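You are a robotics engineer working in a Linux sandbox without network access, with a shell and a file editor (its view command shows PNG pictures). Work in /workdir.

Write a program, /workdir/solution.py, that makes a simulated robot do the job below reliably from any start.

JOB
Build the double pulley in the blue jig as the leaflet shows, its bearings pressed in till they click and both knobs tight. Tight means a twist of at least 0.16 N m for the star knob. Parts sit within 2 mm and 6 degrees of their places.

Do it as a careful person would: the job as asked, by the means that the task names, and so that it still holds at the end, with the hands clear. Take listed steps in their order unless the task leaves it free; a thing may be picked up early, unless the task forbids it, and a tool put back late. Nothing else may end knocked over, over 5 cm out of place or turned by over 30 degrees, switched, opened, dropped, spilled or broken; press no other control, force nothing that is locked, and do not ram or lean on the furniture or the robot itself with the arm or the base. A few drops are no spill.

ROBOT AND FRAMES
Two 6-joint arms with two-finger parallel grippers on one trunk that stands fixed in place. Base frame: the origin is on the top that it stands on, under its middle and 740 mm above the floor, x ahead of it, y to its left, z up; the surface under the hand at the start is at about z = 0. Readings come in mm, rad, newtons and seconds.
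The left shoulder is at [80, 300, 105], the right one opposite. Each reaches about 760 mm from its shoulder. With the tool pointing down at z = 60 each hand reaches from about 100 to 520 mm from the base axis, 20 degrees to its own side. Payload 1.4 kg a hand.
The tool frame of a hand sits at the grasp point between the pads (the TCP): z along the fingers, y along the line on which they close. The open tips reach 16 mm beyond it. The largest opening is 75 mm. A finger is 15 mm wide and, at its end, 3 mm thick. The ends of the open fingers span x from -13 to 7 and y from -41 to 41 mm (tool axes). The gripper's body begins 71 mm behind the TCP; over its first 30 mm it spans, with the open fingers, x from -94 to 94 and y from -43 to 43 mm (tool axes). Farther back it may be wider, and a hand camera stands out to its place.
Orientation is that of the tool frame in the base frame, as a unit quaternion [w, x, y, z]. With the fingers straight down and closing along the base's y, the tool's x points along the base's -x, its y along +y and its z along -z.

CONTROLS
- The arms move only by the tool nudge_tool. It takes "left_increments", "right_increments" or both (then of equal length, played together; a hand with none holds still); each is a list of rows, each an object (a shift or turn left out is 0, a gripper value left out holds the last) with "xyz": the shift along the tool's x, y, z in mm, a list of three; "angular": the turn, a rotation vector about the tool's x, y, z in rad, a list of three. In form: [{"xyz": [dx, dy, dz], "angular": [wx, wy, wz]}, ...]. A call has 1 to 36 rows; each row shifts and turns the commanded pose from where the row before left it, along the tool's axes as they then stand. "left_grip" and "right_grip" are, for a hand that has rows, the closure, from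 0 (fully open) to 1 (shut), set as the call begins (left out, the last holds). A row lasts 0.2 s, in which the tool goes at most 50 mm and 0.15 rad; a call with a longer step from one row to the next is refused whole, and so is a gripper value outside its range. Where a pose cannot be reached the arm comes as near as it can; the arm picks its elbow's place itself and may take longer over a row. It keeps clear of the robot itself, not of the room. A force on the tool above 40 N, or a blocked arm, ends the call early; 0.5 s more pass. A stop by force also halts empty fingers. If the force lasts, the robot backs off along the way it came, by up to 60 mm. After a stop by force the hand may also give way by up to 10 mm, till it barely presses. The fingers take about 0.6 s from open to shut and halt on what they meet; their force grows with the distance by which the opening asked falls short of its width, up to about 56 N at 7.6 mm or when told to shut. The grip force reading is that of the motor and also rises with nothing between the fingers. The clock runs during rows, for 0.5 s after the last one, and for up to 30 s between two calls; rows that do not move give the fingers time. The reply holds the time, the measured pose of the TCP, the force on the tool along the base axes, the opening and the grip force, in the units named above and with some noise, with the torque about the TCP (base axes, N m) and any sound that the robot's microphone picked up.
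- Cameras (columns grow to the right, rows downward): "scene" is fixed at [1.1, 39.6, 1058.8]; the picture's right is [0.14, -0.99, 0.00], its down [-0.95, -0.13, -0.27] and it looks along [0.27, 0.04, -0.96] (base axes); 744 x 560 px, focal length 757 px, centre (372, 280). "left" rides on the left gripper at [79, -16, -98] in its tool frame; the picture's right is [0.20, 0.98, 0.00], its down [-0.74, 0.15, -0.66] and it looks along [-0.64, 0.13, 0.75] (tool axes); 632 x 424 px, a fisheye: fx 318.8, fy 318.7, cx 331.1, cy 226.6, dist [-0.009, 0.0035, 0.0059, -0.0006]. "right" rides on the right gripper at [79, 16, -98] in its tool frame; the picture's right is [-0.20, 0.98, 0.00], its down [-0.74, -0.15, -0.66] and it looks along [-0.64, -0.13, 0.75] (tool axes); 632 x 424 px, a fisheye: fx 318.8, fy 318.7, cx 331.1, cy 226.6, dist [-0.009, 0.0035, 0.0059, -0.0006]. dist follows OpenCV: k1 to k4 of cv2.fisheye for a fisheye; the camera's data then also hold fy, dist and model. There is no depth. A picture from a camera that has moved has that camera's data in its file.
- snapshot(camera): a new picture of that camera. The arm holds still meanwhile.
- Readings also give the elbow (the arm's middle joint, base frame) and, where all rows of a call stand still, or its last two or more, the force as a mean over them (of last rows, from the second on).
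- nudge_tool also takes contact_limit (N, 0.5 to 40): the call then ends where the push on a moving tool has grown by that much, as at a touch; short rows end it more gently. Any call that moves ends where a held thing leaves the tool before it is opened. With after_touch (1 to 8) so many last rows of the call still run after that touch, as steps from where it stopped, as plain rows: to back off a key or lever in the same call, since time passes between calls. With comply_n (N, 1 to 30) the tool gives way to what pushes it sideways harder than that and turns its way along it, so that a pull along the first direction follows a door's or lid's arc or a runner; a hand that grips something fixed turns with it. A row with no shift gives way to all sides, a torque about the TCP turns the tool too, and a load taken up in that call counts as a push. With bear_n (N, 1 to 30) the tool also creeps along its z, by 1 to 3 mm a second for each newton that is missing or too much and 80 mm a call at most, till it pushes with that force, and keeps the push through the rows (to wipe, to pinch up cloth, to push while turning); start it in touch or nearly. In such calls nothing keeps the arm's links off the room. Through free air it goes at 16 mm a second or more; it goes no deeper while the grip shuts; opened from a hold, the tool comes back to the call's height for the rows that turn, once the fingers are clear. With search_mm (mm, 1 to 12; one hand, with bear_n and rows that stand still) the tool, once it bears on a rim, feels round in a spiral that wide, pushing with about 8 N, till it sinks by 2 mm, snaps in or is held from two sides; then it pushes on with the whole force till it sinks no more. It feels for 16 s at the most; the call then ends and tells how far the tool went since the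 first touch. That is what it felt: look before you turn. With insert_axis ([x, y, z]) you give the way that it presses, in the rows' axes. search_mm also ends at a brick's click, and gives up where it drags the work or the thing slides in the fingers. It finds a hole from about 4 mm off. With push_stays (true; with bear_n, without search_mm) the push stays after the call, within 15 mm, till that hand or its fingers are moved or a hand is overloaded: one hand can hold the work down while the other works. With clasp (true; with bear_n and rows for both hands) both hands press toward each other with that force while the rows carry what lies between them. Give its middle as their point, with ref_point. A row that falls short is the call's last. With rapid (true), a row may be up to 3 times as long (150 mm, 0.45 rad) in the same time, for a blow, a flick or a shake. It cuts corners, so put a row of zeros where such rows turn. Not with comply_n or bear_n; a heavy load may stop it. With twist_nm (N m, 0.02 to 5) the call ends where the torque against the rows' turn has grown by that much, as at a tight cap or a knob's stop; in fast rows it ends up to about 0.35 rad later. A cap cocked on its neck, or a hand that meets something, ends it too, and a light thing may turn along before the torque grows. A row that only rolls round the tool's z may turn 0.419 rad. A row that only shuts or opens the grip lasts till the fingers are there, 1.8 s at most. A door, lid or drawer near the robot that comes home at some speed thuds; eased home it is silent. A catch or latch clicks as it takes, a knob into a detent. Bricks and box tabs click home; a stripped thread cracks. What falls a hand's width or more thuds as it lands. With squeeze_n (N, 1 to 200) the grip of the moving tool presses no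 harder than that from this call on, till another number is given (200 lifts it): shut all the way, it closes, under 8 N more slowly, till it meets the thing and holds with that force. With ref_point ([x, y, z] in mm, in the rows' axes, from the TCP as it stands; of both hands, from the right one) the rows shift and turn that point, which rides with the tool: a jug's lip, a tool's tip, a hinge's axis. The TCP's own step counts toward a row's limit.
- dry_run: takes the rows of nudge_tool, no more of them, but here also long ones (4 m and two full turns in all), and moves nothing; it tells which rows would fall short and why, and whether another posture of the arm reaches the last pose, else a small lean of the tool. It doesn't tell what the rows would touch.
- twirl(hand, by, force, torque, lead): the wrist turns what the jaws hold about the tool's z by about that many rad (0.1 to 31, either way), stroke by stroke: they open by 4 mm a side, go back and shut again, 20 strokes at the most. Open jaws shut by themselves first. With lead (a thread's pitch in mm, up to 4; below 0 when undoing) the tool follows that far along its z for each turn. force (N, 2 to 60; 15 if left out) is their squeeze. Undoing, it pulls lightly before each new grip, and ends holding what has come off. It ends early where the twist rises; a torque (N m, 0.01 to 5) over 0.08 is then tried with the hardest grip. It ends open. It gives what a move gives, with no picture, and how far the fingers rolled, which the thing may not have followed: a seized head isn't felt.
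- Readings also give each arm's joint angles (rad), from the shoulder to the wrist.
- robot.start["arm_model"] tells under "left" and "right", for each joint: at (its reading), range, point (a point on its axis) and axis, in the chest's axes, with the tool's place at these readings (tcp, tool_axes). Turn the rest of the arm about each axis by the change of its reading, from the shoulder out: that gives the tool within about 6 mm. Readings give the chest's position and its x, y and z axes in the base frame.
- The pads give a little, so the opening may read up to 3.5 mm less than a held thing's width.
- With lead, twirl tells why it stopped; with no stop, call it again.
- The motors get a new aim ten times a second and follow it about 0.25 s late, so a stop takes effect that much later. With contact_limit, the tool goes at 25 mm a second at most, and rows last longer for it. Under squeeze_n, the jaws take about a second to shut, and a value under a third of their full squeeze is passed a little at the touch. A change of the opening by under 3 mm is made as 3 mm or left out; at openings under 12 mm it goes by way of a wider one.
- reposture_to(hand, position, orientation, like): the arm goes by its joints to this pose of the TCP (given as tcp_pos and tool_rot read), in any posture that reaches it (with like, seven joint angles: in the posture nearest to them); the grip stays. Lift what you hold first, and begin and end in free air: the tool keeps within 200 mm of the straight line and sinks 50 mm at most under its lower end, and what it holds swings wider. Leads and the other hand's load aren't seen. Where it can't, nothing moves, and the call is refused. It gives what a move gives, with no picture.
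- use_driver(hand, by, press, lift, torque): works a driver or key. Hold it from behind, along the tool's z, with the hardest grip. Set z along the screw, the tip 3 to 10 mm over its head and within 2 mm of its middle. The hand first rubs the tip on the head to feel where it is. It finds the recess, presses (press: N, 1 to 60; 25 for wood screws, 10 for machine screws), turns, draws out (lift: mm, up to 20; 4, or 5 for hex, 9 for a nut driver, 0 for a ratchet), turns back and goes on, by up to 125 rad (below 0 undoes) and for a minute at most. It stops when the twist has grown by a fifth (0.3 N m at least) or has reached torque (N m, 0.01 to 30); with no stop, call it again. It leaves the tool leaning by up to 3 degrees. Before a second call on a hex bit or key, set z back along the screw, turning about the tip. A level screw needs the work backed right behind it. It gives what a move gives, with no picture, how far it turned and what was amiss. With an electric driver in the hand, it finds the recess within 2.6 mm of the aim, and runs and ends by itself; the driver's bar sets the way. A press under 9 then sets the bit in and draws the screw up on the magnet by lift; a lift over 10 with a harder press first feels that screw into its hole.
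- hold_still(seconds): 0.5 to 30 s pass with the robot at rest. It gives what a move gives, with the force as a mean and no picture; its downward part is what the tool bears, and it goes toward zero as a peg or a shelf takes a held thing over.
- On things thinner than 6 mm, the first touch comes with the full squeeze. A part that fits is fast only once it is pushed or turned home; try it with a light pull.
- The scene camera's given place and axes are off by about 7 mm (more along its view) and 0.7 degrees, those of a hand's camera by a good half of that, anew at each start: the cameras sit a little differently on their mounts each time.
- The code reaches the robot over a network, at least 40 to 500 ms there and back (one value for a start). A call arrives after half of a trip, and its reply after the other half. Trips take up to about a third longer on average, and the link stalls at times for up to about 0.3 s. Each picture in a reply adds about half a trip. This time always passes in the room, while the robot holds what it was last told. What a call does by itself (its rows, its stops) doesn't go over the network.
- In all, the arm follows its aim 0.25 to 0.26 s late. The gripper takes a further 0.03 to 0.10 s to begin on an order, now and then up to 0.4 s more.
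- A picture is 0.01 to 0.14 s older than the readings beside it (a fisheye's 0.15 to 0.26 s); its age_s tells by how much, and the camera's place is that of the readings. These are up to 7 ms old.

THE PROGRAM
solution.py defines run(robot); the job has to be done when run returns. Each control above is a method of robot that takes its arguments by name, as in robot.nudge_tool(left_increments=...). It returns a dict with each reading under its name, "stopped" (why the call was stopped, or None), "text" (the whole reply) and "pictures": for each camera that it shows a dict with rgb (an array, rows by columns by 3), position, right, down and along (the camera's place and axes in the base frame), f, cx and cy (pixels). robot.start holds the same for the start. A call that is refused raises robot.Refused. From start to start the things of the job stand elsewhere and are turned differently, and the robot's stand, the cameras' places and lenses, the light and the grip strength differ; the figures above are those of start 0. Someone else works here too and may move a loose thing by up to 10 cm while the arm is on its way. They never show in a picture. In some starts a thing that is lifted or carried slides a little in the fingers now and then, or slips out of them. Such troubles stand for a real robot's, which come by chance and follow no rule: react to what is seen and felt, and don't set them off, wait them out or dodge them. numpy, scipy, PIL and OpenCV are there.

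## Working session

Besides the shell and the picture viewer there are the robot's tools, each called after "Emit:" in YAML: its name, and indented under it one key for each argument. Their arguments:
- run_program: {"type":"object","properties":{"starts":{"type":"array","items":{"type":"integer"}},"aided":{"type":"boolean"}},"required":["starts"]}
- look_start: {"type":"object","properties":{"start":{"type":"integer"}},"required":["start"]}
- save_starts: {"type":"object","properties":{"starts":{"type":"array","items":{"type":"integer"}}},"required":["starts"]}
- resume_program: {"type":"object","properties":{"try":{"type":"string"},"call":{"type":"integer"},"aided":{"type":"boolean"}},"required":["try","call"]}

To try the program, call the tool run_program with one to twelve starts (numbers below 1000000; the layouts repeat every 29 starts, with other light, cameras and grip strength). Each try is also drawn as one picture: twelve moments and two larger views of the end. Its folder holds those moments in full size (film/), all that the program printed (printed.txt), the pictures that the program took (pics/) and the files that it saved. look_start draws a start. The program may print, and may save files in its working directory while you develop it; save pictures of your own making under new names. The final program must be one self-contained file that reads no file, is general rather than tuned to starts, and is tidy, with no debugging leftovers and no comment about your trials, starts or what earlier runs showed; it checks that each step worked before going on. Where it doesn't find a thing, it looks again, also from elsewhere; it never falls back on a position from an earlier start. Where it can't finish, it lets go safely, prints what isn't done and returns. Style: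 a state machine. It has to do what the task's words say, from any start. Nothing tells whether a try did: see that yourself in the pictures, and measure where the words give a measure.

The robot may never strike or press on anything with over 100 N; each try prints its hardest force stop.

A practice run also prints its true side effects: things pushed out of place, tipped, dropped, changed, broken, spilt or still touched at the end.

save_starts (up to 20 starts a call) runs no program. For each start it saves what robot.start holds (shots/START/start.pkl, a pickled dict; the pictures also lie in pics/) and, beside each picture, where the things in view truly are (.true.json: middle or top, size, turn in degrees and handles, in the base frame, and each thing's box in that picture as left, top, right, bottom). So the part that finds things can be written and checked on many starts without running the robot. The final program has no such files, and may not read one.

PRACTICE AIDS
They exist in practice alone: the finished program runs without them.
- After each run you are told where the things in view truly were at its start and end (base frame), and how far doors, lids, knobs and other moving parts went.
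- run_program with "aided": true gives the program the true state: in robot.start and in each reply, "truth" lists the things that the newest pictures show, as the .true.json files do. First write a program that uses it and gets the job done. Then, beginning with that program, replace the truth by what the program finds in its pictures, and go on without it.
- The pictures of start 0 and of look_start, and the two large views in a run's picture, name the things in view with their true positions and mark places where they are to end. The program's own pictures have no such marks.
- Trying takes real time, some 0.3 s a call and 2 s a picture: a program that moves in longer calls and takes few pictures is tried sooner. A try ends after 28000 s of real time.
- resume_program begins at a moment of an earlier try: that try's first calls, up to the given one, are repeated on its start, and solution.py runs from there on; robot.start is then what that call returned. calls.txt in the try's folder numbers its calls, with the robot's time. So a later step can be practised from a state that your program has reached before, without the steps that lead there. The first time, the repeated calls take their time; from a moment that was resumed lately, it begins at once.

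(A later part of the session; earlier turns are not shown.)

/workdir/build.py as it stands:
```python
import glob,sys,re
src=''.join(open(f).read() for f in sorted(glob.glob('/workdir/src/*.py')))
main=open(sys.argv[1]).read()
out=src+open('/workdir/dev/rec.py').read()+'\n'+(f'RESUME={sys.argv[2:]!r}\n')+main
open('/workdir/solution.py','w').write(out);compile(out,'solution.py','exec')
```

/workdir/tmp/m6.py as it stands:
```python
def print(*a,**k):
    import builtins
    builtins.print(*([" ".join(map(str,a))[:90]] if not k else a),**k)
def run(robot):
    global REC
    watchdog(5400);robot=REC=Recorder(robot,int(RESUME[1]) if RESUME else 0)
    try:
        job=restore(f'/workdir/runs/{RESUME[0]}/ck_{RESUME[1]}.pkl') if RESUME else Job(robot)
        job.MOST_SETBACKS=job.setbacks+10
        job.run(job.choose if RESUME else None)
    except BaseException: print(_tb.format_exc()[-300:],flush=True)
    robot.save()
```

```bash
cd /workdir && cat src/40_model.py src/45_arm.py src/60_survey.py
```

```text
# ----------------------------------------------------------------------------
# Where a hand truly is, learnt from pictures of the jig.
# ----------------------------------------------------------------------------

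class ArmModel:
    """The hand's true pose for read joint angles: offsets, sag and play of the joints, and the arm's seat."""

    SPREAD = np.concatenate([np.radians([4, 3, 3, 3, 3, 3]), np.radians([0.05, 0.08, 0.5, 1.2]), np.radians([0.15, 0.15]),
                             [25, 25, 1.5], [1.0, 1.0, 1.0], np.radians([0.4, 0.4, 0.4])])
    USUAL = np.concatenate([np.zeros(6), np.radians([0, 0, 0.75, 2.2]), np.radians([0.1, 0.03]), np.zeros(9)])
    LINK_BALLS = ((1, 0.35, 42), (1, 0.68, 42), (1, 1.0, 48), (2, 0.33, 48), (2, 0.66, 40), (2, 1.0, 42), (3, 1.0, 42))
    HAND_BALLS = np.array([(0, 0, -130, 42), (-44, 0, -78, 55), (84, 0, -112, 34), (30, 0, -95, 36), (-10, 0, -20, 40)])
    RADII = np.array([ball[-1] for ball in (*LINK_BALLS, *HAND_BALLS)])

    def __init__(self, side, mount):
        self.side, self.mount = side, mount
        self.terms = self.USUAL.copy()
        self.sights = []

    def errors(self, joints, play, terms):
        errors = terms[:6] + 0 * joints
        errors[..., 1:5] += terms[6:10] * gravity_torques(self.side, joints)[..., 1:5]
        errors[..., [0, 5]] -= terms[10:12] * np.asarray(play)
        return errors

    def hand(self, joints, play=(0, 0), terms=None):
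        terms = self.terms if terms is None else terms
        tool = forward(self.side, joints + self.errors(joints, play, terms))
        return shifted(tool, terms[12:15]) @ small_pose(terms[15:])

    def joints(self, hand, play=(0, 0)):
        """The joint readings at which the hand is truly at these poses."""
        true = backward(self.side, shifted(hand @ inverse(small_pose(self.terms[15:])), -self.terms[12:15]))
        return true - self.errors(true - self.errors(true, play, self.terms), play, self.terms)

    def balls(self, joints):
        """The middles of balls that cover the arm and its hand."""
        places, _, tool = chain(self.side, joints + self.errors(joints, (0, 0), self.terms))
        links = np.stack([(1 - share) * places[..., k, :] + share * places[..., k + 1, :] for k, share, _ in self.LINK_BALLS], -2)
        return np.concatenate([links, apply(tool, self.HAND_BALLS[:, :3])], -2) + self.terms[12:15]

    def nearness(self, joints, other):
        """For joint angles: 0 if the arm keeps well clear of the other arm's balls, over 6 if it would touch them."""
        gaps = norm(self.balls(joints)[..., None, :] - other) - self.RADII[:, None] - self.RADII
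        gap = np.nan_to_num(gaps.min((-1, -2)))
        return 6 * ramp(-gap, -20, 5) + 1.5 * ramp(-gap, -80, -20)

    def learn(self, picture, corners, seen):
        """Adds a picture in which points with known places were seen at these places in the camera's frame."""
        self.sights.append((picture.joints, picture.play, corners, seen))
        joints, play, corners, seen = (np.array(column) for column in zip(*self.sights))
        seen = seen / norm(seen)[..., None]

        def residuals(x):
            cameras = self.hand(joints, play, self.USUAL + x * self.SPREAD) @ self.mount
            local = apply(inverse(cameras), corners)
            return np.concatenate([(local / norm(local)[..., None] - seen).ravel() / 0.003, x])

        robust = np.concatenate([np.full(seen.size, 3.0), np.full(len(self.SPREAD), 30.0)])
        x = least_squares(residuals, (self.terms - self.USUAL) / self.SPREAD, 4, robust if len(seen) > 3 else None)
        self.terms = self.USUAL + x * self.SPREAD
        self.misfit = residuals(x)[:seen.size].reshape(len(seen), -1).std(1)  # dev


# ----------------------------------------------------------------------------
# An arm: moves to true poses, grips and looks.
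# ----------------------------------------------------------------------------

FULL_OPENING = 75.0
TIP_POINT = np.array([0.0, 0.0, TIP])


class Setback(Exception):
    """A step did not work."""


def turn_between(first, second):
    return np.arccos(np.clip(((first[..., :3, :3] * second[..., :3, :3]).sum((-1, -2)) - 1) / 2, -1, 1))


class Arm:
    def __init__(self, robot, side):
        self.robot, self.side = robot, side
        self.joints, self.play, self.clicks = None, np.zeros(2), 0
        self.read(robot.start)
        self.aim = self.tool
        self.model = ArmModel(side, inverse(self.tool) @ Picture(robot.start['pictures'][side]).pose)
        self.load = None

    def read(self, reply):
        w, x, y, z = reply[self.side + '_tool_rot']
        self.tool = pose(reply[self.side + '_tcp_pos'], Rotation.from_quat([x, y, z, w]).as_matrix())
        self.opening = reply[self.side + '_gripper_width']
        self.force = np.array(reply[self.side + '_wrist_force'])
        self.torque = np.array(reply[self.side + '_ft_torque'])
        self.stopped = reply['stopped']
        self.clicks += any(line.startswith('heard') and ('snap' in line or 'click' in line) for line in reply['text'].splitlines())
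        self.passes(backward(self.side, self.tool))

    def passes(self, joints):
        """Keeps track of the side on which the first and the last joint have taken up their play."""
        if self.joints is not None:
            self.play = np.clip(self.play + (joints - self.joints)[[0, 5]] / 0.0018, -1, 1)
        self.joints = joints

    @property
    def hand(self):
        return self.model.hand(self.joints, self.play)

    def room(self, hands):
        return joint_room(self.model.joints(hands))

    def within_reach(self, hands):
        """These poses, leaning away from the shoulder about the fingertips as far as the joints need it."""
        tips = apply(hands, TIP_POINT[None])[..., 0, :]
        outward = (tips - shoulder(self.side)) * [1, 1, 0]
        axis = np.cross(outward / norm(outward)[..., None], UP)
        result, room = hands.copy(), self.room(hands)
        for lean in np.arange(0.04, 1.0, 0.04):
            if np.all(room > 0.05):
                break
            rot = from_rotvec(lean * axis) @ hands[..., :3, :3]
            leaning = pose(tips - TIP * rot[..., 2], rot)
            better = (room <= 0.05) & (self.room(leaning) > room)
            result = np.where(better[..., None, None], leaning, result)
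            room = self.room(result)
        return result

    def send(self, path, opening=None, onward=False, wait=0, **options):
        """Runs through joint angles after wait still rows, from where the arm is or, if onward, from its last aim."""
        path = np.reshape(path, (-1, 6))
        if not np.isfinite(path).all():
            raise Setback('out of the %s arm\'s reach' % self.side)
        tools = np.concatenate([(self.aim if onward else self.tool)[None], forward(self.side, path)])
        rows = [{}] * wait + [{'xyz': step[:3, 3].tolist(), 'angular': to_rotvec(step[:3, :3]).tolist()}
                              for step in inverse(tools[:-1]) @ tools[1:]]
        if opening is not None:
            options[self.side + '_grip'] = float(np.clip(1 - opening / FULL_OPENING, 0, 1))
        for first in range(0, len(rows), 36):
            reply = self.robot.nudge_tool(**{self.side + '_increments': rows[first:first + 36]}, **options)
            if reply['stopped'] or 'would meet' in reply['text']:
                break
        for joints in path[:-1] if len(path) > 3 and not reply['stopped'] else ():
            self.passes(joints)
        self.read(reply)
        self.aim = self.tool if self.stopped or 'would meet' in reply['text'] else tools[-1]
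        if self.load is not None and opening is None and not self.holds():
            raise Setback('the %s slipped out of the %s hand' % (self.load.kind.name, self.side))
        if 'would meet' in reply['text']:
            raise Setback('the robot\'s own body is in the %s arm\'s way' % self.side)

    def holds(self):
        return self.load is not None and self.opening > 0.6 * self.load.kind.width

    def glide(self, waypoints, opening=None):
        """Goes through free air by way of these joint angles, starting and ending gently."""
        corners = np.vstack([self.joints, waypoints])
        if not np.isfinite(corners).all():
            raise Setback('out of the %s arm\'s reach' % self.side)
        dense = np.vstack([np.linspace(a, b, 20, endpoint=False) for a, b in zip(corners, corners[1:])] + [corners[-1]])
        tools = forward(self.side, dense)
        effort = np.max([norm(np.diff(tools[:, :3, 3], axis=0)) / 36, turn_between(tools[:-1], tools[1:]) / 0.115,
                         np.abs(np.diff(dense, axis=0)).max(1) / 0.14], 0)
        spent = np.concatenate([[0], np.cumsum(effort + 1e-6)])
        shares = np.cumsum([0.5] + [1.0] * int(spent[-1]) + [0.5, 0.2])
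        path = np.stack([np.interp(shares / shares[-1] * spent[-1], spent, column) for column in dense.T], 1)
        self.send(path, opening)
        if not self.stopped and norm(self.tool[:3, 3] - self.aim[:3, 3]) > 14:
            note('glide off', self.tool[:3, 3] - self.aim[:3, 3])
            self.send(np.linspace(self.joints, path[-1], 4)[1:])
        if self.stopped:
            raise Setback('the %s arm was stopped on its way' % self.side)

    def line(self, target, step, start=None):
        """Joint angles along the straight line to a true pose, at most step apart."""
        start = self.hand if start is None else start
        turn, shift = to_rotvec(start[:3, :3].T @ target[:3, :3]), target[:3, 3] - start[:3, 3]
        count = int(np.ceil(max(norm(shift) / step, norm(turn) / 0.11, 0.5)))
        shares = np.arange(1, count + 1)[:, None] / count
        hands = pose(start[:3, 3] + shares * shift, start[:3, :3] @ from_rotvec(shares * turn))
        moves = (self.model.joints(target, self.play) - self.joints)[[0, 5]]
        path = self.model.joints(hands, np.where(np.abs(moves) > 0.0006, np.sign(moves), self.play))
        if joint_room(path).min() < min(-0.02, joint_room(self.joints) - 0.05):
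            raise Setback('out of the %s arm\'s reach' % self.side)
        return path

    def miss(self, target):
        """Where the fingertips are, from where a pose has them."""
        return apply(self.hand, TIP_POINT) - apply(target, TIP_POINT)

    def move(self, target, aside=2.0, high=3.0, step=10.0, tries=4, opening=None):
        """Goes straight through free air to a true pose, and corrects till it is that near."""
        for _ in range(tries):
            miss = self.miss(target)
            if opening is None and norm(miss[:2]) + 8 * turn_between(self.hand, target) < aside and abs(miss[2]) < high:
                break
            self.send(self.line(target, step), opening)
            opening = None
            if self.stopped:
                raise Setback('the %s arm was stopped on its way' % self.side)

    @property
    def aimed(self):
        return self.model.hand(backward(self.side, self.aim), self.play)

    def push(self, target, step=4.0, **options):
        """Shifts the aim straight to a true pose; what is in the way bears the soft joints' force."""
        self.send(self.line(target, step, self.aimed), onward=True, **options)

    def sink(self, target, stride=3.2):
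        """Lowers the hand to a pose in strides and stops where something bears it; True if it does."""
        height = self.aimed[2, 3] - target[2, 3]
        for height in np.linspace(height, 0, max(int(np.ceil(height / stride)), 1) + 1)[1:]:
            before = self.hand[2, 3]
            self.push(shifted(target, height * UP), stride / 2)
            if self.stopped or (self.lag() > 2.4 and before - self.hand[2, 3] < 0.5 * stride):
                return True
        return False

    def lag(self):
        return self.hand[2, 3] - self.aimed[2, 3]

    def ease(self, lift=0.0):
        """Takes the push off what the hand bears on."""
        self.push(shifted(self.aimed, (self.lag() + lift) * UP))

    def set_jaws(self, opening):
        self.send([], opening, True, 1)

    def look(self):
        picture = Picture(self.robot.snapshot(camera=self.side)['pictures'][self.side])
        picture.joints, picture.play, picture.opening = self.joints, self.play, self.opening
        return self.place_picture(picture)

    def place_picture(self, picture):
        """Sets a picture's pose and hidden part by what is known of the arm by now."""
        picture.pose = self.model.hand(picture.joints, picture.play) @ self.model.mount
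        picture.hidden[:] = 0
        hide_fingers(picture, self.model.mount, picture.opening)
        return picture

    def find_fingers(self, pictures):
        """Finds the camera's true seat on the hand from pictures of the open fingers."""
        for picture in pictures:
            picture.hidden[:] = 0
        fits = [fit_fingers(picture, self.model.mount, picture.opening) for picture in pictures]
        shifts = [fit.x for fit in fits if fit.share > max(0.45, 0.8 * max(other.share for other in fits))]
        if not shifts:
            raise Setback('the %s fingers do not show' % self.side)
        self.model.mount = pose(-np.median(shifts, 0)) @ self.model.mount

    def tucked(self, swing, roll=0.0, radius=230.0):
        """A high pose near the shoulder; swing and roll count outward from straight ahead."""
        swing, roll = SIDES[self.side] * np.asarray(swing), SIDES[self.side] * np.asarray(roll)
        place = np.stack([radius * np.cos(swing), radius * np.sin(swing), 55 + 0 * swing], -1) + shoulder(self.side)
        return pose(place, tool_rot(swing + roll))


# ----------------------------------------------------------------------------
# The workplace: both arms, their ways through the room, and looking round.
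# ----------------------------------------------------------------------------

TRAVEL_HEIGHT = 88.0


class Workplace:
    def __init__(self, robot):
        self.robot, self.room = robot, Room(Picture(robot.start['pictures']['scene']))
        self.arms = [Arm(robot, side) for side in SIDES]
        self.parked = set()
        self.clear_views = {}

    def other(self, arm):
        return self.arms[1 - self.arms.index(arm)]

    @staticmethod
    def points(arm):
        """Points on a hand and on what it holds."""
        points = hand_points(arm.opening)
        return points if arm.load is None else np.vstack([points, apply(arm.load.pose, arm.load.kind.underside())])

    def crowding(self, arm, hands, heights, opening=None):
        """For poses of a hand, as it is or empty with this opening: 0 if they are well clear, over 6 if they would touch."""
        points, opening = (self.points(arm), arm.opening) if opening is None else (hand_points(opening), opening)
        gap = body_gap(arm.side, arm.model.joints(hands), opening)
        return self.room.crowding(heights, hands, points) + 7 * ramp(-gap, -3, 6) + 1.8 * ramp(-gap, -24, -3)

    @staticmethod
    def passable(arm, hands):
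        """Poses on the way up or down, leaning as the joints need it and shifted as the robot's own body needs it."""
        hands = arm.within_reach(hands)
        shifts = np.vstack([ring(radius, 0.0, 12) for radius in (0, 8, 16, 30, 45, 65)])[11:]
        choices = shifted(hands[..., None, :, :], shifts)
        joints, height = arm.model.joints(choices), apply(hands, TIP_POINT[None])[..., 2]
        cost = (np.maximum(20 - body_gap(arm.side, joints, arm.opening), 0) + 0.2 * norm(shifts)
                + 100 * (joint_room(joints) < 0.03) + 100 * (norm(shifts) > np.maximum(height - 30, 0)))
        return shifted(hands, shifts[cost.argmin(-1)])

    def fly(self, arm, target, opening=None):
        """Takes a hand to a high pose by the clearest of several ways."""
        self.parked.discard(arm.side)
        start, end = arm.joints, arm.model.joints(target)
        if joint_room(end) < -0.02:
            raise Setback('out of the %s arm\'s reach' % arm.side)
        near = arm.model.joints(arm.tucked(0.0))
        raised = arm.model.joints(arm.within_reach(shifted(arm.model.hand((start + end) / 2), 45 * UP)))
        drawn_in = [np.concatenate([joints[:1], near[1:5], joints[5:]]) for joints in (start, end, (start + end) / 2)]
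        ways = [[end], [raised, end], [drawn_in[2], end], [drawn_in[0], drawn_in[1], end]]
        heights, points, other, costs = self.room.heights(), self.points(arm), self.other(arm), []
        for rank, way in enumerate(ways):
            corners = np.vstack([start] + way)
            joints = np.vstack([np.linspace(a, b, 24) for a, b in zip(corners, corners[1:])])
            hands = arm.model.hand(joints)
            lowest = apply(hands, points)[..., 2].min(-1)
            dip = max(0.0, min(lowest[0], lowest[-1], 70.0) - 6 - lowest.min())
            reachable = joint_room(np.array(way)).min() > -0.02
            crowding = self.crowding(arm, hands, heights, opening) + arm.model.nearness(joints, other.model.balls(other.joints))
            costs.append(crowding.max() + 0.05 * dip + 0.08 * rank if reachable else np.inf)
        note('fly', arm.side, np.array(costs))
        arm.glide(ways[int(np.argmin(costs))], opening)

    def above(self, arm, hand, overhang=0.0):
        """The pose at travelling height over a pose of the hand."""
        tips = apply(hand, TIP_POINT[None])[..., 0, 2]
        return self.passable(arm, shifted(hand, np.maximum(TRAVEL_HEIGHT + overhang - tips, 0)[..., None] * UP))

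    def rise(self, arm):
        """Lifts a hand straight up to travelling height, leaning only where it must."""
        hand = arm.hand
        lowest = apply(hand, self.points(arm))[:, 2].min()
        if lowest < TRAVEL_HEIGHT - 12:
            lifts = np.linspace(0, TRAVEL_HEIGHT - 5 - lowest, 8)[1:]
            arm.glide(arm.model.joints(self.passable(arm, shifted(hand, lifts[:, None] * UP))))

    def rests(self, arm, heights):
        """Poses in which a hand can wait, and what each costs."""
        swing, roll, radius = mesh(np.arange(0.0, 1.7, 0.15), (0.0, 0.7), (190, 215, 330, 420))
        hands = arm.within_reach(arm.tucked(swing, roll, radius))
        return hands, self.crowding(arm, hands, heights) + 0.3 * np.abs(swing - 0.3) + 0.1 * roll + np.abs(radius - 215) / 700

    def park(self, arm, busy=None):
        """Rests a hand clear of the room, and of the joint angles at which the other arm will be busy."""
        other = self.other(arm)

        def nearness(joints):
            return other.model.nearness(other.joints if busy is None else busy, arm.model.balls(joints)).max()

        if arm.side in self.parked and nearness(arm.joints) == 0:
            return
        hands, costs = self.rests(arm, self.room.heights())
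        costs += [2 * nearness(joints) for joints in arm.model.joints(hands)]
        if arm.side not in self.parked or 2 * nearness(arm.joints) > costs.min():
            self.rise(arm)
            self.fly(arm, hands[costs.argmin()])
            self.parked.add(arm.side)

    def go_over(self, arm, target, opening=None):
        """Gets the other hand out of the way and takes this one up and over to a high pose."""
        self.rise(arm)
        ends = arm.model.joints(shifted(target, -np.linspace(0, TRAVEL_HEIGHT, 3)[:, None] * UP))
        busy = np.vstack([np.linspace(arm.joints, ends[0], 6), ends, arm.joints])
        self.park(self.other(arm), busy[np.isfinite(busy).all(1)])
        self.fly(arm, target, opening)

    def hindrance(self, arm, hands, heights):
        """For poses of a hand: how near the other arm is at the least, wherever it waits."""
        other, joints = self.other(arm), arm.model.joints(hands)
        rests, costs = self.rests(other, heights)
        rests = rests[costs < costs.min() + 1]
        farthest = {(rests[:, :2, 3] @ (ahead, aside * SIDES[other.side])).argmax() for ahead, aside in ((1, 0.1), (0, 1), (-1, 0.1))}
        return np.min([arm.model.nearness(joints, other.model.balls(other.model.joints(rests[k]))) for k in farthest], 0)

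    def shows(self, arm, hands, points):
        """For poses of the open hand, which points its camera would show."""
        picture, view = self.clear_views[arm.side]
        local = apply(inverse(hands @ arm.model.mount), points)
        return picture.sample(view, picture.project_local(local)) > 0.9

    def free(self, arm, hands):
        """Those of the poses that the open hand reaches with room to spare."""
        hands, heights = hands[arm.room(hands) > 0.06], self.room.heights()
        return hands[self.crowding(arm, hands, heights, FULL_OPENING) + self.hindrance(arm, hands, heights) < 0.09]

    def sight_jig(self, arm, picture, known):
        """Learns the arm's errors from the jig, if the picture shows all its sides."""
        fit = fit_jig(picture, self.room.jig, 8, 0.04, (20, 12, 7, 4)) if known else None
        if fit is None or fit.sides.min() < 6 or fit.sides.sum() < 55:
            fit = find_jig(picture)
        if fit is not None:
            if self.room.jig is None:
                yaw = wrap(yaw_of(fit.pose), np.pi)
                self.room.jig = flat_pose(*fit.pose[:2, 3], yaw)
            corners = np.roll(JIG_CORNERS, 2 * (fit.pose[:2, 0] @ self.room.jig[:2, 0] < 0), 0)
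            arm.model.learn(picture, apply(self.room.jig, JIG_CORNERS), apply(fit.local, corners))

    def first_look(self, arm):
        """Looks round from near the shoulder, till the fingers and the jig are found."""
        pictures = []
        for count, (swing, roll) in enumerate(((0.1, 0), (-0.5, 0), (-0.95, -0.2), (-0.75, -0.8), (-0.2, -0.5),
                                               (-1.2, 0.3), (-0.7, 0.5), (-1.1, -0.7)), 1):
            self.go_over(arm, arm.within_reach(arm.tucked(swing, roll)), FULL_OPENING)
            pictures.append(arm.look())
            if count == 3:
                arm.find_fingers(pictures)
                view = arm.place_picture(pictures[0]).open_view()
                self.clear_views[arm.side] = pictures[0], cv2.erode(view, np.ones((21, 21)), borderValue=0)
            for picture in pictures if count == 3 else pictures[3:][-1:]:
                self.sight_jig(arm, arm.place_picture(picture), False)
            if len(arm.model.sights) >= 2 or (arm.model.sights and count >= 5):
                return [arm.place_picture(picture) for picture in pictures]
        raise Setback('the %s hand does not see the jig' % arm.side)

    def learn_arm(self, arm):
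        """Looks at the jig in postures as unlike as possible."""
        yaw, pitch, height, back, aside = mesh(np.arange(-2.6, 2.7, 0.2), (-0.15, 0.05, 0.25, 0.45), (100, 130, 160),
                                               (-40, -10, 20, 50, 90, 140), (-40, 0, 40))
        offsets = np.stack([-back - 170 * np.tan(pitch), aside, height], -1)
        hands = self.free(arm, pose(self.room.jig[:3, 3] + (spin(2, yaw) @ offsets[..., None])[..., 0], tool_rot(yaw, pitch)))
        rim = np.vstack([np.linspace(a, b, 6) for a, b in zip(JIG_CORNERS, np.roll(JIG_CORNERS, 1, 0))])
        shown = self.shows(arm, hands, apply(self.room.jig, rim)).reshape(-1, 4, 6).sum(-1)
        hands = hands[(shown.min(1) >= 3) & (shown.sum(1) >= 20)]

        def traits(joints):
            return np.concatenate([joints * [2, 2, 2, 2, 3, 1], gravity_torques(arm.side, joints)[..., 3:5] * 1.5], -1)

        choices, taken, pictures = traits(arm.model.joints(hands)), [sight[0] for sight in arm.model.sights], []
        picks = []
        for _ in range(min(6, len(hands))):
            picks.append(norm(choices[:, None] - traits(np.array(taken))).min(1).argmax())
            taken.append(arm.model.joints(hands[picks[-1]]))
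        for pick in sorted(picks, key=lambda pick: choices[pick, 5] * SIDES[arm.side]):
            self.go_over(arm, arm.within_reach(hands[pick]))
            pictures.append(arm.look())
            self.sight_jig(arm, pictures[-1], True)
        note('learnt', arm.side, len(hands), arm.model.misfit, np.degrees(arm.model.terms[:12]), arm.model.terms[12:18])
        if len(arm.model.sights) < 4:
            raise Setback('the %s hand saw too little of the jig' % arm.side)
        return pictures

    def survey(self):
        """Finds the jig and the leaflet, learns both arms' errors, and notes the parts seen on the way."""
        seen = []
        for arm in self.arms:
            pictures = self.first_look(arm)
            for picture in pictures:
                plan = self.room.add_ground(picture)
            self.room.find_leaflet(plan)
            seen += [(arm, picture) for picture in pictures + self.learn_arm(arm)]
            self.room.shoulders[arm.side] = shoulder(arm.side)[:2] + arm.model.terms[12:14]
        self.room.forget_ground()
        for arm, picture in seen:
            plan = self.room.add_ground(arm.place_picture(picture))
        self.room.find_leaflet(plan)
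        note('jig', self.room.jig[:2, 3], yaw_of(self.room.jig), 'leaflet', self.room.leaflet[:2, 3], yaw_of(self.room.leaflet))
        for _, picture in seen:
            self.room.add_parts(picture)

    def search(self, kinds):
        """Takes one more picture: where parts of these kinds may be, or where the table is least searched."""
        room, best = self.room, (0.0, None, None)
        cells = np.dstack([room.cells, 10 + 0 * room.seen])[::5, ::5].reshape(-1, 3)
        reach = np.min([norm(cells[:, :2] - place) for place in room.shoulders.values()], 0)
        worth = (0.25 ** room.searched * (room.seen < 0.5) + 0.25 ** room.searched * (room.seen >= 0.5)
                 * cv2.dilate(room.bare / (room.seen + 0.01), np.ones((9, 9))))[::5, ::5].ravel()
        worth *= (reach > 90) * ramp(-reach, -850, -450) * (cells[:, 0] > 0) * ~room.on_leaflet(cells)
        hints = room.hints(Picture(self.robot.snapshot(camera='scene')['pictures']['scene']), kinds)
        worth *= 1 + 20 * np.any([norm(cells[:, :2] - hint) < 40 for hint in hints], 0)
        cells, worth = cells[worth > 1e-4 * worth.max()], worth[worth > 1e-4 * worth.max()]
        for arm in self.arms:
            swing, roll, radius = mesh(np.arange(-1.6, 1.3, 0.2), np.arange(-1.8, 1.9, 0.6), (190, 250, 310, 370, 430, 500, 560))
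            hands = self.free(arm, arm.within_reach(arm.tucked(swing, roll, radius)))
            hands = hands[hands[:, 1, 3] * SIDES[arm.side] > -60]
            eyes = (hands @ arm.model.mount)[:, None, :3, 3]
            close = norm(cells[:, :2] - eyes[..., :2]) < np.minimum(250, 1.15 * eyes[..., 2])
            gains = (self.shows(arm, hands, cells) * close) @ worth * (0.6 if arm.side in self.parked else 1.0)
            if len(gains) and gains.max() > best[0]:
                best = gains.max(), arm, hands[gains.argmax()]
        _, arm, hand = best
        if arm is None:
            raise Setback('nowhere left to look')
        self.go_over(arm, hand, FULL_OPENING)
        picture = arm.look()
        room.add_ground(picture)
        room.drop_ghosts(picture)
        room.add_parts(picture)
```

```bash
cd /workdir && cat src/80_job.py src/90_run.py src/00_head.py
```

```text
# ----------------------------------------------------------------------------
# The job, as a state machine: each state does its step and returns the next.
# ----------------------------------------------------------------------------

class Job:
    MOST_SETBACKS = 25
    MOST_ATTEMPTS = 50
    MOST_PRESSES = 4
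    MOST_STROKES = 70
    SEATED_WITHIN = 3.0
    EMPTY_BELOW = 4.5

    def __init__(self, robot):
        self.robot, self.hands = robot, Hands(robot)
        self.room = self.hands.room
        self.steps = leaflet_steps()
        self.move = self.fitter = self.winder = self.seen = None
        self.after_setback = self.survey
        self.on_axle = False
        self.lost_at = np.array([300.0, 0.0, 0.0])
        self.presses = []
        self.setbacks = self.attempts = self.looks = self.strokes = self.clicks_before = 0

    def run(self, state=None):
        state = state or self.survey
        while state is not None:
            try:
                note('>>', state.__name__)
                state = state()
            except (Setback, ValueError, self.robot.Refused) as trouble:
                print('Setback:', trouble)
                note('SETBACK', trouble, _tb.format_exc() if isinstance(trouble, ValueError) else '')
                self.setbacks += 1
                state = self.recover if self.setbacks <= self.MOST_SETBACKS else self.give_up

    def clicks(self):
        return sum(arm.clicks for arm in self.hands.arms)

    def survey(self):
        self.hands.survey()
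        self.after_setback = self.choose
        for _ in range(10):
            missing = [kind for kind in KINDS if len(self.room.loose(kind)) < 2]
            if missing:
                self.hands.search(missing)
        return self.choose

    def choose(self):
        """Settles on the next seat, and on the part, the hand and the grip for it."""
        self.steps = [seats for seats in self.steps if seats]
        self.after_setback, self.on_axle, self.presses = self.choose, False, []
        self.attempts += 1
        if not self.steps:
            return self.finish
        if self.attempts > self.MOST_ATTEMPTS:
            return self.give_up
        checkpoint(self, 'choose')
        seats = self.steps[0]
        if len(self.room.loose(seats[0].kind)) < len(seats) and self.looks < 3:
            return self.search
        self.move = move = self.hands.best_move(seats)
        if move is None:
            return self.search
        note('DO', move.seat.name, move.arm.side, move.cost, move.relay, move.thing.pose[:2, 3], move.thing.kind.tilt, 'pitch', np.arccos(-move.grip[2, 2]))
        return self.approach

    def search(self):
        """Looks for a part that is missing; one that stays so may have fallen over."""
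        kind = self.steps[0][0].kind
        self.looks += 1
        if self.looks > 4:
            self.room.fallen[kind] = self.lost_at, min(Room.SCATTER + 30 * (self.looks - 4), 700)
        self.hands.search([kind])
        return self.choose

    def lose(self, place, fallen=None):
        """A part isn't where it was: it has to be looked for round there."""
        self.looks, self.lost_at = 0, place
        self.room.unsearch(place)
        if fallen:
            self.room.fallen[fallen.part] = place, Room.SCATTER

    def approach(self):
        """Goes over the part and looks whether it and its neighbours are still there."""
        hands, arm, thing, grip = self.hands, self.move.arm, self.move.thing, self.move.grip
        kind, was, planned = thing.kind, thing.pose, hands.pick_costs(arm, thing, grip)
        hands.failed_grips.append((arm.side, thing.pose @ grip))
        hands.go_over(arm, hands.above(arm, thing.pose @ grip), thing.kind.gape)
        picture = arm.look()
        if hands.look_at(picture, thing, (12, 6, 3, 2), 0.5, thing.kind.least_share):
            thing.quality = 1.0 if kind in KINDS else thing.quality
            hands.failed_grips.pop()
        else:
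            self.room.things.remove(thing)
            self.lose(thing.pose[:3, 3])
        self.room.drop_ghosts(picture)
        self.room.add_parts(picture, thing.pose[:3, 3], 140)
        if thing not in self.room.things or thing.kind is not kind or turn_between(thing.pose, was) > 1 or hands.pick_costs(arm, thing, grip) > planned + 1.2:
            return self.choose
        return self.grip

    def grip(self):
        hands, arm, thing, grip = self.hands, self.move.arm, self.move.thing, self.move.grip
        hands.failed_grips.append((arm.side, thing.pose @ grip))
        hands.come_down(arm, shifted(thing.pose @ grip, 20 * UP))
        if not hands.look_at(arm.look(), thing, (6, 3, 2), 3.0, 0.4):
            raise Setback('the %s does not show under the hand' % thing.kind.name)
        hands.take(arm, thing, grip)
        hands.failed_grips.pop()
        self.clicks_before = self.clicks()
        if self.move.relay:
            return self.relay
        return self.tip_upright if thing.kind.tilt else self.start_thread if thing.kind is KNOB else self.put_on

    def relay(self):
        self.hands.set_down(self.move.arm, self.move.seat)
        return self.choose

    def tip_upright(self):
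        """Turns the hand with a part that had fallen over, and lets it go so that it lands on a better side."""
        arm = self.move.arm
        self.hands.bring_down(arm, self.hands.tipping_pose(arm))
        self.lose(apply(arm.hand, TIP_POINT), arm.load.kind)
        self.hands.let_go(arm)
        return self.choose

    def put_on(self):
        self.fitter = Fitter(self.hands, self.move.arm, self.move.seat)
        if not self.fitter.get_past(self.move.seat.catches[0]):
            raise Setback('the %s does not go on' % self.move.seat.name)
        self.on_axle, self.after_setback = True, self.check
        return self.lower

    def lower(self):
        self.fitter.lower()
        self.hands.let_go(self.move.arm)
        return self.check

    def check(self):
        """Looks whether the part lies in its seat; where that isn't plain, the fingertips feel for it."""
        seat = self.move.seat
        self.seen = self.hands.see_on_axle(self.move.arm, seat)
        if self.seen is None:
            return self.press if self.on_axle and seat.kind.press_opening else self.look_again
        if seat.kind is KNOB:
            return self.take_hold
        plain = seat.kind is BOLT or (self.on_axle and seat.kind is not BEARING)
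        return self.seated if plain and self.seen[2, 3] < self.SEATED_WITHIN else self.press

    def look_again(self):
        """Looks at the seat from another side; if it stays empty, the part is lost."""
        if len(self.presses) >= 2:
            return self.choose
        self.move.arm, _ = self.hands.face_seat(self.move.seat, FULL_OPENING, self.presses)
        return self.check

    def press(self):
        """Presses a bearing till it clicks, or nudges another part down."""
        seat = self.move.seat
        if len(self.presses) >= self.MOST_PRESSES:
            return self.give_up
        force = (30 if seat.kind is BEARING else 9) + 2 * len(self.presses)
        self.move.arm, felt = self.hands.press(seat, force, self.presses)
        note('felt', felt)
        if felt < -self.EMPTY_BELOW:
            return self.choose
        self.on_axle = True
        if seat.kind is BEARING and self.clicks() == self.clicks_before:
            return self.press
        return self.seated if felt < self.SEATED_WITHIN else self.check

    def start_thread(self):
        self.winder = Winder(self.hands, self.move.arm, self.move.seat)
        self.winder.set_on()
        self.on_axle, self.after_setback = True, self.check
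        self.winder.catch_thread()
        return self.wind

    def take_hold(self):
        """Brings the hand back to a knob that is on its bolt but not yet tight."""
        self.presses = []
        self.winder.take_hold(self.seen)
        if self.winder.to_go > 6.5:
            self.winder.catch_thread()
        return self.wind

    def wind(self):
        self.strokes += 1
        if self.strokes > self.MOST_STROKES:
            return self.give_up
        self.winder.go_back()
        self.winder.check_progress()
        return self.tighten if self.winder.wind() else self.wind

    def tighten(self):
        if not self.winder.tighten():
            return self.wind
        self.hands.let_go(self.winder.arm)
        seen = self.hands.see_on_axle(self.winder.arm, self.move.seat)
        if seen is not None and seen[2, 3] > self.SEATED_WITHIN + 1:
            raise Setback('the %s is stiff before it is down' % self.move.seat.name)
        return self.seated

    def seated(self):
        seat = self.move.seat
        self.room.build(seat.kind, self.room.jig @ seat.pose(seat.level))
        self.steps[0].remove(seat)
        self.attempts = self.looks = self.strokes = 0
        return self.choose

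    def recover(self):
        """Gets the hands clear after a setback. A part on its axle is let go; any other is kept and laid down."""
        for arm in self.hands.arms:
            if arm.load is not None and not arm.holds():
                place = apply(arm.hand, TIP_POINT)
                note('DROP', arm.load.kind.name, place, truths(arm.load.kind.name))
                self.lose(place, arm.load.kind)
                if self.room.in_jig(place, 10) and arm.load.kind.part is not KNOB:
                    self.after_setback = self.check
            if arm.holds() and not self.on_axle:
                self.hands.rise(arm)
            elif arm.load is not None or arm.side not in self.hands.parked:
                self.hands.let_go(arm)
        return self.relay if any(arm.holds() for arm in self.hands.arms) else self.after_setback

    def give_up(self):
        """Lays down what the hands hold, draws them back, and tells what isn't done."""
        for arm in self.hands.arms:
            for step in (self.lay_down, self.hands.let_go, self.hands.park):
                try:
                    step(arm)
                except (Setback, ValueError, self.robot.Refused) as trouble:
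                    print('Setback:', trouble)
        print('Not done:', ', '.join(seat.name for seats in self.steps for seat in seats))

    def lay_down(self, arm):
        if arm.holds() and not self.on_axle:
            self.hands.set_down(arm, self.move.seat)

    def finish(self):
        self.after_setback = self.finish
        for arm in self.hands.arms:
            self.hands.park(arm)
        print('Done.')


def run(robot):
    Job(robot).run()
"""Builds the double pulley in the blue jig.

The hands' cameras find the jig, the parts and each arm's own errors. A state machine (Job) then follows the leaflet:
bolts, plate, bushes, wheels, bearings, spacers, plate, washers, knobs. Each part is looked at before the grip, in the
hand and in its seat; the bearings are pressed till they click, and the knobs turned till the twist rises. A part that
has been moved or dropped is looked for again, and tipped upright if it has fallen over.
"""
```

```bash
cd /workdir && sed -i 's/return 6 \* ramp(-gap, -20, 5) + 1.5 \* ramp(-gap, -80, -20)/return 6 * ramp(-gap, -35, 0) + 1.5 * ramp(-gap, -80, -35)/' src/40_model.py && grep -n "ramp(-gap" src/40_model.py && python3 build.py tmp/m6.py
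```

```text
46:        return 6 * ramp(-gap, -35, 0) + 1.5 * ramp(-gap, -80, -35)
```

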